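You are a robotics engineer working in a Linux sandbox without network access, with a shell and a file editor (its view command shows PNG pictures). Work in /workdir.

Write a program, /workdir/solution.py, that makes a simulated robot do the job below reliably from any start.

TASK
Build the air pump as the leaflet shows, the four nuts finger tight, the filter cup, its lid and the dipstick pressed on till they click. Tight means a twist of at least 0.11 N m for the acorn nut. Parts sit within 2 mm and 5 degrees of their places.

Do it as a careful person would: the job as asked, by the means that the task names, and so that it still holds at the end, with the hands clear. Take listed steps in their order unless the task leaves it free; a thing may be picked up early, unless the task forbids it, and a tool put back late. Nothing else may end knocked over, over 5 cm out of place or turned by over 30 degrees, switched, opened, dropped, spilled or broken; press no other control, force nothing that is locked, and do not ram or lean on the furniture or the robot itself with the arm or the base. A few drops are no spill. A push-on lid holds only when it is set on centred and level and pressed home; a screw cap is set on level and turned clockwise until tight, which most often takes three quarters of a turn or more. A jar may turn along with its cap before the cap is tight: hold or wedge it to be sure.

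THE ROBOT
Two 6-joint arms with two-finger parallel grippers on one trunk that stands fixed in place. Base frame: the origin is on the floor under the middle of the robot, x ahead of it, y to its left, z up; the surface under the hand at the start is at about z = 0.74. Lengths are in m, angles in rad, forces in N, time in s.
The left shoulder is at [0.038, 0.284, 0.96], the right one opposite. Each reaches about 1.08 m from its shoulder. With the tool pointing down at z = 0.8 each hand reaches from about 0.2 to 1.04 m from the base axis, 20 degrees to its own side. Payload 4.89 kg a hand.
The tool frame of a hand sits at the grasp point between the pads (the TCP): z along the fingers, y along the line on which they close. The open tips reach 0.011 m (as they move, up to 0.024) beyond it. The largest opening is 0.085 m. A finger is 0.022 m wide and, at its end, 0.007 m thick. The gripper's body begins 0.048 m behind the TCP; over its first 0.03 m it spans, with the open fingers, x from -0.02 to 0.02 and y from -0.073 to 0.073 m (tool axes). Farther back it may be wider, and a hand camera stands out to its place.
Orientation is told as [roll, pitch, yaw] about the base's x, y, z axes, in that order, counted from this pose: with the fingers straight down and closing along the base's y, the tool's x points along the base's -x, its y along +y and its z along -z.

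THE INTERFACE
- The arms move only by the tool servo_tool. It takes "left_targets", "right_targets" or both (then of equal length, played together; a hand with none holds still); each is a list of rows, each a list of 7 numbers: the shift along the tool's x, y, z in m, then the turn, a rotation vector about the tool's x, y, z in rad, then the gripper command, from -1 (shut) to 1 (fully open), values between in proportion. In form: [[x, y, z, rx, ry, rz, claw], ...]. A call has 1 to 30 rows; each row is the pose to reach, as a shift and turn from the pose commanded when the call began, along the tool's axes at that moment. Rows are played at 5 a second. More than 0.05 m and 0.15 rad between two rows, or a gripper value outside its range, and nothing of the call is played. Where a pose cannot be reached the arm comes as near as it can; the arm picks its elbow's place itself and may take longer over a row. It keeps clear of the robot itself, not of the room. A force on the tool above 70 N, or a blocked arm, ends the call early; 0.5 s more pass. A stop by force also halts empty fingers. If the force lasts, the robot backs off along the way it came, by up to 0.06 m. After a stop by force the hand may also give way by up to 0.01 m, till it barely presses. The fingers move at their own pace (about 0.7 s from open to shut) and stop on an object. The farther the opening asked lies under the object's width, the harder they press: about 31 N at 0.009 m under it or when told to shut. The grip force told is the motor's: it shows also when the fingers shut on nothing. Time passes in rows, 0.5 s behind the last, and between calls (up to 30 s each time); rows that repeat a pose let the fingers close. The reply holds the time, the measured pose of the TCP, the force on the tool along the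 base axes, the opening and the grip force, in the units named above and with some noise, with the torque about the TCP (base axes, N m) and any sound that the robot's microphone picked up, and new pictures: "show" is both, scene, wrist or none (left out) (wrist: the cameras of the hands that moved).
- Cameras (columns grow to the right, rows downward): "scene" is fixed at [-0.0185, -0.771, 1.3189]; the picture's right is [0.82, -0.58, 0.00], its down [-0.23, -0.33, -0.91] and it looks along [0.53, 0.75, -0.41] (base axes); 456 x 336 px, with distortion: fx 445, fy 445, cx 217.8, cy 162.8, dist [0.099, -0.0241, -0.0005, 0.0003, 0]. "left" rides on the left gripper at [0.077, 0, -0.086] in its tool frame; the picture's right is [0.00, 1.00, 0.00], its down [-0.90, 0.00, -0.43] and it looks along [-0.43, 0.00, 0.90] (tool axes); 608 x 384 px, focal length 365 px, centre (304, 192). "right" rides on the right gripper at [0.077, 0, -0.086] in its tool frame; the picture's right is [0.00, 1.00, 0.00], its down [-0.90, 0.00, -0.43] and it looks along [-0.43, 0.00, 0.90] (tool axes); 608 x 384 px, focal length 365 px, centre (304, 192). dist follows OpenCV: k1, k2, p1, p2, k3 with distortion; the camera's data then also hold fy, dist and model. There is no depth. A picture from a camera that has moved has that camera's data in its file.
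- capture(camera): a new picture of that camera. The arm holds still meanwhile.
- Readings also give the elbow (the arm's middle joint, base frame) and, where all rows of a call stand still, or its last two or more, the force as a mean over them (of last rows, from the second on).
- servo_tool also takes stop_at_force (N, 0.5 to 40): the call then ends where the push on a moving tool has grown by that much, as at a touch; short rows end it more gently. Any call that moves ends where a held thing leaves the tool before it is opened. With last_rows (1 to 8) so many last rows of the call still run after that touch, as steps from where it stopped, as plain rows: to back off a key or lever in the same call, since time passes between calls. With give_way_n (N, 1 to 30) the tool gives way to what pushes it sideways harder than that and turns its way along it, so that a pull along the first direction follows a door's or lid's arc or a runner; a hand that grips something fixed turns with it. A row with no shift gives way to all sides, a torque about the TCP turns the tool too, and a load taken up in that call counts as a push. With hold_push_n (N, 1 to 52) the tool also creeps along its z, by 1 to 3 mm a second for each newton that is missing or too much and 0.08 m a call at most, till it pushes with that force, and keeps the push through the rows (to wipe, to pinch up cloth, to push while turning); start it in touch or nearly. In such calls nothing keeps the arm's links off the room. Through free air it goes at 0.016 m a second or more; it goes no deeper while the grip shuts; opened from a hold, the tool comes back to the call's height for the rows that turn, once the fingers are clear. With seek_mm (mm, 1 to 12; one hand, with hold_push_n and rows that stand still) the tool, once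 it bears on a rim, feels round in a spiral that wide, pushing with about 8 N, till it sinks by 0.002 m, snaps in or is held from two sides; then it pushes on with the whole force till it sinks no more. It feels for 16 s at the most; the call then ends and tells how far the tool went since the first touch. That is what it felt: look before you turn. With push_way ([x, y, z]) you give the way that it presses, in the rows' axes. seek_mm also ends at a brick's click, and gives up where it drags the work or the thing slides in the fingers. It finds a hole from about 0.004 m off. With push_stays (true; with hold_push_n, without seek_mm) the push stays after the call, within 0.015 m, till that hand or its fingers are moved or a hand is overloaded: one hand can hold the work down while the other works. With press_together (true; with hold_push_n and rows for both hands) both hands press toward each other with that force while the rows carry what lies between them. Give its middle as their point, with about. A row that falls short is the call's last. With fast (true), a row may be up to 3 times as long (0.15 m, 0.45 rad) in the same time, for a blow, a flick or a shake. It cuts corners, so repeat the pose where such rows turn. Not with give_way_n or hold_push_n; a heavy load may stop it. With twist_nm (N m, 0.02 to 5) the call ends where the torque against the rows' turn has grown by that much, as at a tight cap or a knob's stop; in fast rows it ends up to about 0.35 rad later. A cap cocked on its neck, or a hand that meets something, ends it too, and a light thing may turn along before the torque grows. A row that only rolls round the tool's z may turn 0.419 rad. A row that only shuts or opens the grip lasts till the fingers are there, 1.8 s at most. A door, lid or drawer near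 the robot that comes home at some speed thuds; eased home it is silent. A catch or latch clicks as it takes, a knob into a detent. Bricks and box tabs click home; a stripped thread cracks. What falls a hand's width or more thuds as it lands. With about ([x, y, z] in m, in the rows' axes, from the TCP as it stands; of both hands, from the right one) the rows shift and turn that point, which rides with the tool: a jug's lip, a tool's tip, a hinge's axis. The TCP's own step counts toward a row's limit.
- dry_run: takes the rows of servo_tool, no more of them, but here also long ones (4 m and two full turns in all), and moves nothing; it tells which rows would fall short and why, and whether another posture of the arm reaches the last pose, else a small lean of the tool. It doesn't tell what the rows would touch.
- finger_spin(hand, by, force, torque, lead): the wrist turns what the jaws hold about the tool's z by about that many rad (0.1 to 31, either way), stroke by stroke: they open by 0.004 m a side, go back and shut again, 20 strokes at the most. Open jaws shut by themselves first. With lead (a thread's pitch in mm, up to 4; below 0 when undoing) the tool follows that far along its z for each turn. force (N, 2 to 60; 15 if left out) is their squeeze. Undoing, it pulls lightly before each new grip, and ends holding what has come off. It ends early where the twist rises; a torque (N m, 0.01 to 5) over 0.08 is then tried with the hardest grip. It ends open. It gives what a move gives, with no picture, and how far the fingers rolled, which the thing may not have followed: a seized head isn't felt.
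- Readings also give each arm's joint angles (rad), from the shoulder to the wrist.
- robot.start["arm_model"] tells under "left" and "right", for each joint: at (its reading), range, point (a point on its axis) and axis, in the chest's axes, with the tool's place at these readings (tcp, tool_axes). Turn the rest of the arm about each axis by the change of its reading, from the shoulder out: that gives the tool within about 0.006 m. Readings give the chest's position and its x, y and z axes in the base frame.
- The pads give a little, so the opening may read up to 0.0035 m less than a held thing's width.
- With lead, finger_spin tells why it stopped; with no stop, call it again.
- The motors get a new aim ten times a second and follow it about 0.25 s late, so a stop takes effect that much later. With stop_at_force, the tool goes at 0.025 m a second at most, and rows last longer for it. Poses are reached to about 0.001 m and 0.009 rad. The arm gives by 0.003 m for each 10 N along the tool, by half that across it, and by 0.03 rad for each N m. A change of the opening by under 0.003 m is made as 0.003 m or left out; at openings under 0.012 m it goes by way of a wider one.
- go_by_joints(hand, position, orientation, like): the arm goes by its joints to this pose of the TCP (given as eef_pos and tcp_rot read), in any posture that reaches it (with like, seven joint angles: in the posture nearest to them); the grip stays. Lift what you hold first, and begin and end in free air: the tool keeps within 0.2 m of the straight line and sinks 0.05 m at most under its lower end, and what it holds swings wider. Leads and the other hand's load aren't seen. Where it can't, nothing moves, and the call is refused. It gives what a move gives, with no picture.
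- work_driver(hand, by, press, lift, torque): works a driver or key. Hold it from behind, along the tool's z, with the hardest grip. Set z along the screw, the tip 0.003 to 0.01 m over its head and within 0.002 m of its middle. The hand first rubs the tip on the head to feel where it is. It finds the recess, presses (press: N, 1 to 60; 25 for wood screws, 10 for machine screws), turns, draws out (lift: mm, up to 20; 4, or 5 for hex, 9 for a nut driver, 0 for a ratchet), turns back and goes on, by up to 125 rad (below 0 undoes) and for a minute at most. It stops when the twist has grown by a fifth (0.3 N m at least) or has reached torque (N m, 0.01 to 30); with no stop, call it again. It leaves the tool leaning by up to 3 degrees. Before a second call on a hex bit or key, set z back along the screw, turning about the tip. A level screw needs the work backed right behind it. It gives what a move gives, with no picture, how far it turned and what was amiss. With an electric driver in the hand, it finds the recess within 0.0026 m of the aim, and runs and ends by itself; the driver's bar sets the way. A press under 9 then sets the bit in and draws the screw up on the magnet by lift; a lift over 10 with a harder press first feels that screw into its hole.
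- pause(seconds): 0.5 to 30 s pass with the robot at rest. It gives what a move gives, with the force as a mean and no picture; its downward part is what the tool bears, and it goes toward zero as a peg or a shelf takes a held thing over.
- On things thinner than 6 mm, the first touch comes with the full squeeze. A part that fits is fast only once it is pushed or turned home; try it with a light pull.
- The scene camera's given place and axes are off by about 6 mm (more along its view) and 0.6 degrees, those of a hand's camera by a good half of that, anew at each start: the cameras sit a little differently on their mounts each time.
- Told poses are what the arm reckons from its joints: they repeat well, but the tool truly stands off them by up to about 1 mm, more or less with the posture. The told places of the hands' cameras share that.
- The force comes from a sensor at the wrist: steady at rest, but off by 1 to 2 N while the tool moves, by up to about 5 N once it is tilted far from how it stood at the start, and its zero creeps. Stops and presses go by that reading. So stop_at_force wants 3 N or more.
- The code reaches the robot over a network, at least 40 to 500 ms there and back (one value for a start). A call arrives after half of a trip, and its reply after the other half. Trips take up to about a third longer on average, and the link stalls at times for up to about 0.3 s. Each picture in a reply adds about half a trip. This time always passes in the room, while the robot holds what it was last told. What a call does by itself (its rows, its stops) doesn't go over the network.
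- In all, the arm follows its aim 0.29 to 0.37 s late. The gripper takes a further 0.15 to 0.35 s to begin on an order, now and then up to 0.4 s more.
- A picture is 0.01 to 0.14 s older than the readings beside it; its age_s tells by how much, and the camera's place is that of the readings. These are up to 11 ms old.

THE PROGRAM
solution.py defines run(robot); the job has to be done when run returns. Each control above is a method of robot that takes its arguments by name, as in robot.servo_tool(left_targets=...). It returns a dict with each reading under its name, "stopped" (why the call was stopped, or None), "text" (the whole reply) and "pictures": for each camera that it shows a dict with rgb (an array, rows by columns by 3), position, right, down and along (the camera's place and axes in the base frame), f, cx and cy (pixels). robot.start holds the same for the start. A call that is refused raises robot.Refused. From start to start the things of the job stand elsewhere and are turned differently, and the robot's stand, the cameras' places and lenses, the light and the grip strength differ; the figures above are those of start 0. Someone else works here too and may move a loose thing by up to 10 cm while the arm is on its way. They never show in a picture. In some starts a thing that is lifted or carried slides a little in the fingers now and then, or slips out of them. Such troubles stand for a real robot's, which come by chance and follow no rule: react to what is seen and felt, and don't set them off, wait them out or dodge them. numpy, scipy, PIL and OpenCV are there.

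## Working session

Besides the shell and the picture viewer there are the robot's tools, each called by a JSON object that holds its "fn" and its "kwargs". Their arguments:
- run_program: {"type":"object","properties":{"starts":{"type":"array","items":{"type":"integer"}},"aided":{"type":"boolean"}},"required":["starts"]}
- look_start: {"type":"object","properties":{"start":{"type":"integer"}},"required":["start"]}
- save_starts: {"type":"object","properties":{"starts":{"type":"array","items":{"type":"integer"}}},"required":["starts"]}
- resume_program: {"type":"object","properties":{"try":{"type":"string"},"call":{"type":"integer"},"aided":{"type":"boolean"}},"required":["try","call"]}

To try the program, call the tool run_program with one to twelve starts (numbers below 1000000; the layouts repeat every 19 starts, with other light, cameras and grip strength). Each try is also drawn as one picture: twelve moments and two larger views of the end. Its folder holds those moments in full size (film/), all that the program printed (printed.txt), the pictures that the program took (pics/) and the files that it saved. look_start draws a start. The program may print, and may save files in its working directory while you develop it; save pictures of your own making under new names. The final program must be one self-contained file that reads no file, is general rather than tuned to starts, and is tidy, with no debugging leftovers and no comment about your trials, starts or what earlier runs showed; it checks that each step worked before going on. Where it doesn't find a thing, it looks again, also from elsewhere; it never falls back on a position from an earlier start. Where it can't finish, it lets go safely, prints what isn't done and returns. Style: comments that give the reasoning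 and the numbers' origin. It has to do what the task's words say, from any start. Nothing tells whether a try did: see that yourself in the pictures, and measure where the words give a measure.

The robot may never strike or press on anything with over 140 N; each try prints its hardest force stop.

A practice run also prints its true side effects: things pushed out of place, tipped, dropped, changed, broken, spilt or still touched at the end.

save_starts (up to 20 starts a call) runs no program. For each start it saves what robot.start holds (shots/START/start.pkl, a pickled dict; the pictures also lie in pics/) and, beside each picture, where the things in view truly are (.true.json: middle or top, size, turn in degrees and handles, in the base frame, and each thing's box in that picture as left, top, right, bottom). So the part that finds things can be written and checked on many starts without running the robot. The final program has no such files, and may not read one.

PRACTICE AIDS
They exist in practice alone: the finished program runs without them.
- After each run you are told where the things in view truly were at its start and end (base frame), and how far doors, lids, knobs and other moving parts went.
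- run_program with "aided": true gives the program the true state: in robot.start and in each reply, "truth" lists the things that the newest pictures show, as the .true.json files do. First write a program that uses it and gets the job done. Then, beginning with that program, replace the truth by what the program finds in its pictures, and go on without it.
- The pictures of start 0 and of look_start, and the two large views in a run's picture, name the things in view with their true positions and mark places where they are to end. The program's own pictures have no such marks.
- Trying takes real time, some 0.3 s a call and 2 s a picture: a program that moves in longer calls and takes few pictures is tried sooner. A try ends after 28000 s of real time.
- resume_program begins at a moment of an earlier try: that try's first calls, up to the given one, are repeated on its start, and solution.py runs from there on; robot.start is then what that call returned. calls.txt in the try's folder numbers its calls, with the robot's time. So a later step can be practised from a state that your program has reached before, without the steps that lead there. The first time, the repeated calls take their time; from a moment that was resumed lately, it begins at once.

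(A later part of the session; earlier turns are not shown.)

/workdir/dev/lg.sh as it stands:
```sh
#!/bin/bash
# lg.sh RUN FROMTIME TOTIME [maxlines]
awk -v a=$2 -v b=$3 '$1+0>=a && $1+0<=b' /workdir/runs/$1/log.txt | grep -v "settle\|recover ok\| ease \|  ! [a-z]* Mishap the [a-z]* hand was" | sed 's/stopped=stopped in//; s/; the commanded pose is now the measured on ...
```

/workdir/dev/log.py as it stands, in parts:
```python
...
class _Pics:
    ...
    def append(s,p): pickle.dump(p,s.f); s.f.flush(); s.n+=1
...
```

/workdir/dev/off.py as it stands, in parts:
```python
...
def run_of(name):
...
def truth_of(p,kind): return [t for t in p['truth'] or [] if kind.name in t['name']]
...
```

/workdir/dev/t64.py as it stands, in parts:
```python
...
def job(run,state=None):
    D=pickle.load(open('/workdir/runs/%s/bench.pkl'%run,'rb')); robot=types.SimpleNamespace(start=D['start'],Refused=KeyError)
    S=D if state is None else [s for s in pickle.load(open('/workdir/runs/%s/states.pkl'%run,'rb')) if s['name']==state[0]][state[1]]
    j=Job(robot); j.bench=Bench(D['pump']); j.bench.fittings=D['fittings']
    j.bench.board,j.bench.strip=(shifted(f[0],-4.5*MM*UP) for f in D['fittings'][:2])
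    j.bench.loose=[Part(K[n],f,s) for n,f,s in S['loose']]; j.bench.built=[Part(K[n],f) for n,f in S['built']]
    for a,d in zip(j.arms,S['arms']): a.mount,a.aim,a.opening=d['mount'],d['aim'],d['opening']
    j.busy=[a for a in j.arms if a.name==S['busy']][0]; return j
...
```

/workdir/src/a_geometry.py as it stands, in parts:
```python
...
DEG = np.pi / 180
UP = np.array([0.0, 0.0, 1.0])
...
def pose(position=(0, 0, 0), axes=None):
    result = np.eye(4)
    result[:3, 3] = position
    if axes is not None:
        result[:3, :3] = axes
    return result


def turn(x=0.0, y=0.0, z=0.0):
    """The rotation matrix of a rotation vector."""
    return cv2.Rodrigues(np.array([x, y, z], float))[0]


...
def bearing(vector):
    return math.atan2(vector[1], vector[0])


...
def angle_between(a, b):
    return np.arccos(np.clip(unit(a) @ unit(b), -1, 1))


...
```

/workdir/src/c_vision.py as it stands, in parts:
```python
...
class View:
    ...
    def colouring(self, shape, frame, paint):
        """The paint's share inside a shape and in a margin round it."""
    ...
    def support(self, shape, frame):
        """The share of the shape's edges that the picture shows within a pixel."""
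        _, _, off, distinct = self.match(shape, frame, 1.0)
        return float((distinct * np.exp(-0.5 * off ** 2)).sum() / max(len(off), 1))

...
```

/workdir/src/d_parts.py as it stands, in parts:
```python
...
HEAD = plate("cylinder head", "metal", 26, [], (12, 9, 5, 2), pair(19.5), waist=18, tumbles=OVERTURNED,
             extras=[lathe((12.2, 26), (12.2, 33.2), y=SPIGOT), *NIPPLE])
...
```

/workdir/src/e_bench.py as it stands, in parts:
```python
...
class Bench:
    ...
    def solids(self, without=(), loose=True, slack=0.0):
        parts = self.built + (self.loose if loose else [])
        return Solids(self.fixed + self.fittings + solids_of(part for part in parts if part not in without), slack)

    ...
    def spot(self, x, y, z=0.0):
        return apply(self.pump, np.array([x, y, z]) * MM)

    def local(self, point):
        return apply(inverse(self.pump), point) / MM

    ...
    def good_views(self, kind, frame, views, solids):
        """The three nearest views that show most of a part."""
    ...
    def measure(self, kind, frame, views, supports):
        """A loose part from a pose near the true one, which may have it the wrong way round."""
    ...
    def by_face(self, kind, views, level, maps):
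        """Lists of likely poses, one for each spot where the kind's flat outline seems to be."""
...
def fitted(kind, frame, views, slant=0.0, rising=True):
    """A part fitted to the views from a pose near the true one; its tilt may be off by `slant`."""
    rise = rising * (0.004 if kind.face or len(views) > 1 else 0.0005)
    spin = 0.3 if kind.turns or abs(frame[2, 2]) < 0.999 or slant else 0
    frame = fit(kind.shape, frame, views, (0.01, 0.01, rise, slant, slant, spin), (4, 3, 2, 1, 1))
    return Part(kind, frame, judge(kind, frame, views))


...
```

View /workdir/v/a.png

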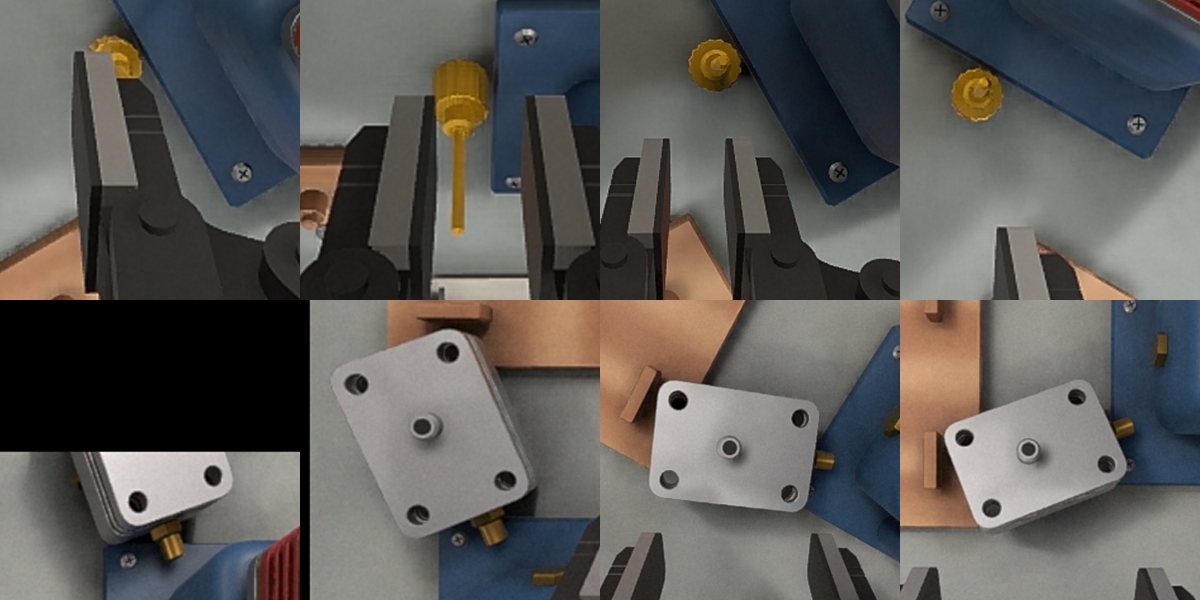

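View /workdir/runs/031_start237/film.png

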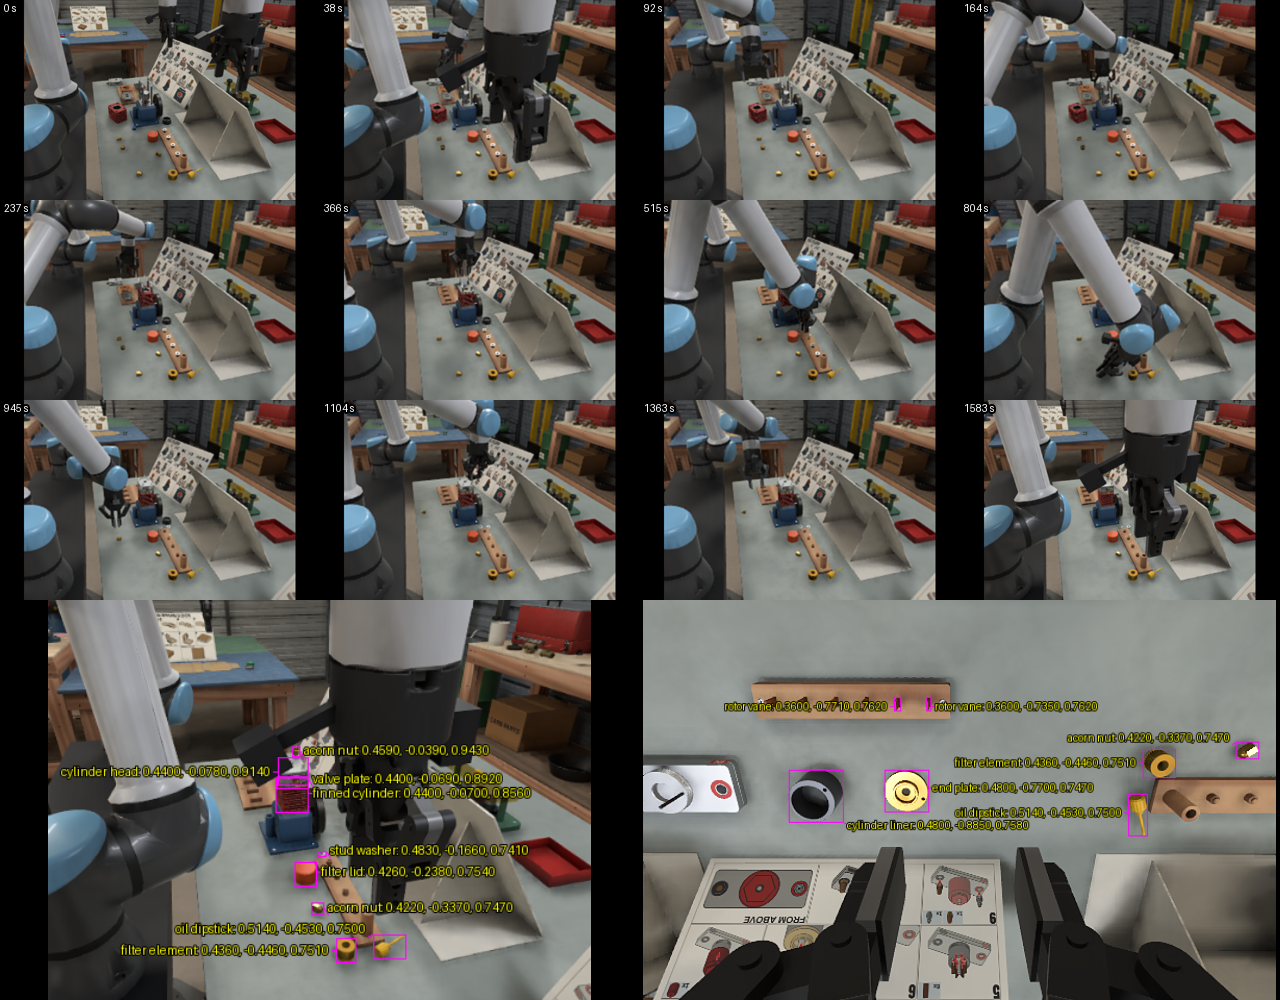

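```bash
cd /workdir/dev && cat > t78.py <<'EOF'
from off import *
import t64
j=t64.job('031_start233',('cylinder head',0)); b=j.bench; _,P,V=run_of('031_start233')
b.loose=[p for p in b.loose if p.kind is not HEAD]; b.fallen.add(HEAD); S=b.solids()
T=truth_of(P[67],HEAD)[0]; print(T['tilt'],T.get('turn'),b.local(T['centre']),{k:v for k,v in T.items() if k not in('box',)})
d=lambda p:'%s yaw%.0f tilt%.0f %.2f'%(b.local(p.waist).round(),bearing(p.frame[:3,0])/DEG,angle_between(p.frame[:3,2],UP)/DEG,p.score)
for n in (63,64,66,67,68,69):
    v=V[n]; maps={}; out=[]
    for level in (0,9):
        for frames in b.by_face(HEAD,[v],level,maps):
            if math.dist(frames[0][:2,3],T['centre'][:2])<.04:
                fs=[fitted(HEAD,f,[v],0.1*(f is not frames[0])) for f in frames]; first=max(fs,key=score_of)
                out.append((level,d(first),len(b.good_views(HEAD,frames[0],[v],b.solids(loose=False))),d(b.measure(HEAD,first.frame,[v],S))))
    print(n,P[n]['tag'],out)
    best=max((fitted(HEAD,pose(b.spot(-55,113,z),turn(z=yaw*DEG)@turn(x=t*DEG)),[v],.2) for z in (8,14) for yaw in (18,24) for t in (0,12)),key=score_of); print('    ideal',d(best),v.support(HEAD.shape,best.frame),v.colouring(HEAD.shape,best.frame,'metal'),d(b.measure(HEAD,best.frame,[v],S)))
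EOF
OMP_NUM_THREADS=1 python3 t78.py; cd ..; dev/lg.sh 031_start228 1148 1600 70 150 | grep -v "grip ask\|trace"
```

```text
12 None [-50.64 105.13  27.1 ] {'name': 'cylinder head', 'centre': [0.439, 0.185, 0.767], 'size': [0.099, 0.058, 0.033], 'yaw': -69.0, 'tilt': 12, 'foot_top_z': [0.74, 0.793]}
63 search [(0, '[-58. 111.  16.] yaw24 tilt166 0.47', 1, '[-55. 112.  26.] yaw23 tilt13 0.67'), (0, '[-74. 117.  14.] yaw114 tilt165 0.33', 1, '[-80. 115.  18.] yaw-66 tilt0 0.24'), (9, '[-52. 114.  25.] yaw24 tilt0 0.44', 1, '[-55. 112.  26.] yaw-157 tilt11 0.71')]
    ideal [-54. 113.  28.] yaw23 tilt11 0.77 0.7741859744058858 (np.float32(0.97214574), np.float64(0.5136612021857924)) [-55. 112.  26.] yaw23 tilt11 0.78
64 search [(0, '[-48. 114.  13.] yaw19 tilt0 0.53', 1, '[-53. 113.  27.] yaw22 tilt13 0.83'), (9, '[-49. 109.  19.] yaw25 tilt17 0.49', 1, '[-53. 113.  27.] yaw-157 tilt12 0.79'), (9, '[-38. 103.  26.] yaw102 tilt24 0.22', 1, '[-36. 103.  15.] yaw102 tilt180 0.20')]
    ideal [-55. 113.  30.] yaw21 tilt6 0.56 0.5640812378539926 (np.float32(0.9216278), np.float64(0.28885337594886135)) [-53. 113.  27.] yaw22 tilt12 0.81
66 search [(0, '[-56. 113.  19.] yaw25 tilt166 0.48', 1, '[-52. 113.  31.] yaw24 tilt24 0.69'), (0, '[-61.  97.  19.] yaw113 tilt164 0.34', 1, '[-58.  98.  21.] yaw113 tilt162 0.36'), (9, '[-55. 113.  20.] yaw24 tilt167 0.50', 1, '[-52. 113.  31.] yaw24 tilt24 0.69')]
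    ideal [-54. 113.  29.] yaw23 tilt10 0.80 0.7950771438208153 (np.float32(0.94890356), np.float64(0.5563435776201734)) [-56. 113.  26.] yaw22 tilt11 0.82
67 fetch [(0, '[-56. 114.  19.] yaw23 tilt168 0.69', 1, '[-54. 113.  26.] yaw-157 tilt12 0.85'), (0, '[-40. 104.  19.] yaw114 tilt0 0.35', 1, '[-40. 104.  18.] yaw-66 tilt0 0.35'), (0, '[-60.  95.  12.] yaw112 tilt165 0.28', 1, '[-60.  97.  28.] yaw-68 tilt13 0.33'), (9, '[-56. 114.  19.] yaw23 tilt168 0.69', 1, '[-54. 113.  26.] yaw-157 tilt12 0.85'), (9, '[-34. 104.  27.] yaw102 tilt0 0.18', 1, '[-35. 103.  15.] yaw101 tilt180 0.17')]
    ideal [-54. 113.  28.] yaw23 tilt8 0.85 0.8517608518690343 (np.float32(0.9753983), np.float64(0.4805860805860806)) [-54. 113.  26.] yaw23 tilt12 0.91
68 search [(0, '[-53. 114.  21.] yaw20 tilt0 0.66', 1, '[-53. 113.  27.] yaw23 tilt12 0.92'), (0, '[-57. 127.  19.] yaw20 tilt0 0.39', 1, '[-56. 126.  18.] yaw-159 tilt0 0.43'), (0, '[-53.  97.  15.] yaw110 tilt22 0.39', 1, '[-58.  99.  33.] yaw-70 tilt25 0.37'), (0, '[-70. 125.  17.] yaw167 tilt0 0.24', 1, '[-70. 125.  18.] yaw-13 tilt0 0.25'), (9, '[-52. 114.  25.] yaw22 tilt0 0.61', 1, '[-53. 113.  27.] yaw23 tilt12 0.92'), (9, '[-59.  97.  24.] yaw114 tilt0 0.28', 1, '[-60.  97.  27.] yaw112 tilt12 0.37'), (9, '[-30. 102.  26.] yaw93 tilt165 0.24', 1, '[-29. 101.  17.] yaw91 tilt165 0.24')]
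    ideal [-55. 113.  31.] yaw23 tilt10 0.62 0.6214370633629187 (np.float32(0.9697452), np.float64(0.32440944881889766)) [-53. 113.  27.] yaw23 tilt12 0.92
69 search [(0, '[-58. 108.  16.] yaw31 tilt165 0.33', 1, '[-59. 109.  17.] yaw29 tilt163 0.35'), (0, '[-67.  90.  19.] yaw115 tilt19 0.31', 1, '[-54.  98.  32.] yaw-66 tilt21 0.29'), (9, '[-51. 114.  26.] yaw26 tilt0 0.39', 1, '[-52. 114.  26.] yaw25 tilt2 0.44'), (9, '[-49. 128.  24.] yaw112 tilt17 0.30', 1, '[-45. 129.  29.] yaw-69 tilt14 0.33')]
    ideal [-56. 112.  30.] yaw21 tilt5 0.42 0.4172272442115324 (np.float32(0.9324335), np.float64(0.5939024390243902)) [-63. 107.  23.] yaw22 tilt6 0.37
 1148.6 DROPPING filter cup at [-84.2 -81.2 203. ] yaw-135 tilt0.0 14 of 19
 1150.5 note right stopped=None heard=thud rolled=None at [-84.4 -81.3 225.9] gap 55.5 
 1161.6 recognise #[94] filter cup [-90. -83.4 18.5] yaw0 tilt180.0 0.83 truth - 
 1161.6 choose right straight=False cost 3.8 open 55 pick [-100.2 -83.5 26.5] side-180 lean36 place [-65. -224. 31.7] side90 lean54 [4.4s]
 1170.7 update #95 [-90.2 -82.2 19. ] yaw2 tilt161.4 score 0.76 err[0.3 -1.7 1. ] tilt180 
 1170.7 choose right straight=False cost 3.5 open 55 pick [-89.8 -96.2 25.6] side94 lean45 place [-67.7 -202.6 36.9] side110 lean27 [3.7s]
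 1180.5 ! update Mishap the filter cup is not where it was
 1188.6 recognise #[97] filter cup [-89.9 -83.4 18.5] yaw0 tilt180.0 0.81 err[0.2 -0.1 0.1] tilt180 
 1188.6 choose right straight=False cost 3.8 open 55 pick [-100.1 -83.5 26.5] side-180 lean36 place [-65. -224. 31.7] side90 lean54 [3.2s]
 1196.1 update #98 [-90.2 -82.2 19. ] yaw2 tilt161.6 score 0.73 err[0.2 -1.8 1. ] tilt180 
 1196.1 choose right straight=False cost 4.4 open 49 pick [-89.8 -96.3 25.6] side-88 lean45 place [-67.7 -202.6 36.9] side-70 lean27 [3.2s]
 1208.8 ! update Mishap the filter cup is not where it was
 1219.2 recognise #[100] filter cup [-90.3 -83.5 18.5] yaw0 tilt180.0 0.73 truth - 
 1219.2 choose right straight=False cost 3.8 open 55 pick [-100.4 -83.6 26.5] side-180 lean36 place [-65. -224. 31.7] side90 lean54 [3.7s]
 1226.7 update #101 [-90.1 -84.6 18.8] yaw1 tilt162.3 score 0.86 err[-0.9 1.4 0.8] tilt180 
 1226.7 choose right straight=False cost 3.3 open 55 pick [-95.3 -76.3 28.4] side118 lean28 place [-65. -222.2 33.7] side90 lean45 [2.8s]
 1239.5 ! update Mishap the filter cup is not where it was
 1248.7 recognise #[103] filter cup [-89.9 -83.7 18.5] yaw0 tilt180.0 0.80 err[0.2 -0.3 0.1] tilt180 
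 1248.7 choose right straight=False cost 3.8 open 55 pick [-100.1 -83.7 26.5] side-180 lean36 place [-65. -224. 31.7] side90 lean54 [3.3s]
 1256.2 update #104 [-90.5 -82.3 19. ] yaw2 tilt161.5 score 0.74 err[0.4 -1.7 1.1] tilt180 
 1256.2 choose right straight=False cost 3.8 open 55 pick [-84.3 -90.9 30.5] side118 lean27 place [-73.8 -199.6 35.1] side130 lean45 [3.0s]
 1263.3 update #105 [-90.2 -83.5 18.5] yaw1 tilt180.0 score 0.67 err[-0.1 -0.1 0.1] tilt180 
 1267.8 choose right straight=False cost 3.8 open 55 pick [-100.4 -83.7 26.5] side-179 lean36 place [-65. -224. 31.7] side90 lean54 [2.7s]
 1274.5 update #106 [-90.3 -82.5 19. ] yaw2 tilt162.4 score 0.75 err[-0.1 -1.9 1. ] tilt180 
 1274.5 choose left straight=False cost 4.2 open 55 pick [-89.6 -93.2 30.4] side92 lean27 place [-155. 43.6 35.1] side90 lean45 [2.5s]
 1296.8 update #107 [-90.1 -83.7 18.5] yaw2 tilt180.0 score 0.68 err[0. -0.3 0.1] tilt180 
 1301.1 choose left straight=False cost 3.7 open 55 pick [-100. -81.5 26.5] side167 lean36 place [-150.3 43.2 31.7] side-110 lean54 [3.4s]
 1308.3 update #108 [-90.3 -82.8 18.8] yaw2 tilt163.4 score 0.63 err[0.7 -1.9 0.7] tilt180 
 1308.3 choose left straight=False cost 3.9 open 55 pick [-84.3 -91.9 29.9] side119 lean29 place [-73.8 -199.6 35.1] side130 lean45 [3.7s]
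 1316.2 update #109 [-90.2 -83.4 18.5] yaw1 tilt180.0 score 0.53 err[-0.1 -0. 0.1] tilt180 
 1320.6 choose left straight=False cost 3.7 open 55 pick [-100.4 -83.6 26.5] side-179 lean36 place [-150.3 43.2 31.7] side-110 lean54 [3.0s]
 1328.2 update #110 [-89.7 -82.9 18.4] yaw-1 tilt163.1 score 0.73 err[-0.6 -2.1 0.3] tilt180 
 1328.2 choose left straight=False cost 4.2 open 55 pick [-88.9 -96.5 27.7] side-96 lean39 place [-151.2 40.7 37.1] side-110 lean36 [2.8s]
 1342.0 ! update Mishap the filter cup is not where it was
 1354.1 recognise #[112] filter cup [-89.9 -83.6 18.5] yaw0 tilt180.0 0.76 truth - 
 1354.1 choose left straight=False cost 3.7 open 55 pick [-100.1 -83.6 26.5] side-180 lean36 place [-150.3 43.2 31.7] side-110 lean54 [3.5s]
 1361.2 update #113 [-90. -84.8 18.3] yaw0 tilt163.9 score 0.82 err[0.1 1.2 0.3] tilt180 
 1361.2 choose left straight=False cost 4.4 open 55 pick [-97.3 -75. 30.3] side115 lean32 place [-149.9 16.2 36.2] side110 lean45 [2.6s]
 1373.9 update #114 [-90. -83.8 18.5] yaw0 tilt180.0 score 0.59 err[0.2 -0.5 0.1] tilt180 
 1378.3 choose left straight=False cost 3.7 open 55 pick [-100.1 -83.9 26.5] side-180 lean36 place [-150.3 43.2 31.7] side-110 lean54 [3.5s]
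 1387.0 update #115 [-89.8 -83.9 18.5] yaw0 tilt180.0 score 0.69 err[0.4 -0.5 0.1] tilt180 
 1387.0 choose left straight=False cost 3.7 open 55 pick [-99.9 -83.9 26.5] side-180 lean36 place [-150.3 43.2 31.7] side-110 lean54 [3.0s]
 1398.1 ! update Mishap the filter cup is not where it was
 1408.9 recognise #[117] filter cup [-89.9 -84.3 22. ] yaw-0 tilt168.4 0.82 err[0.1 1. 3.8] tilt180 
 1408.9 choose left straight=False cost 3.4 open 55 pick [-98.6 -80.9 30.9] side144 lean31 place [-150.3 43.2 31.7] side-110 lean54 [3.5s]
 1417.8 update #118 [-89.5 -82.9 18.3] yaw-2 tilt163.2 score 0.72 err[-0.4 -2. 0.3] tilt180 
```

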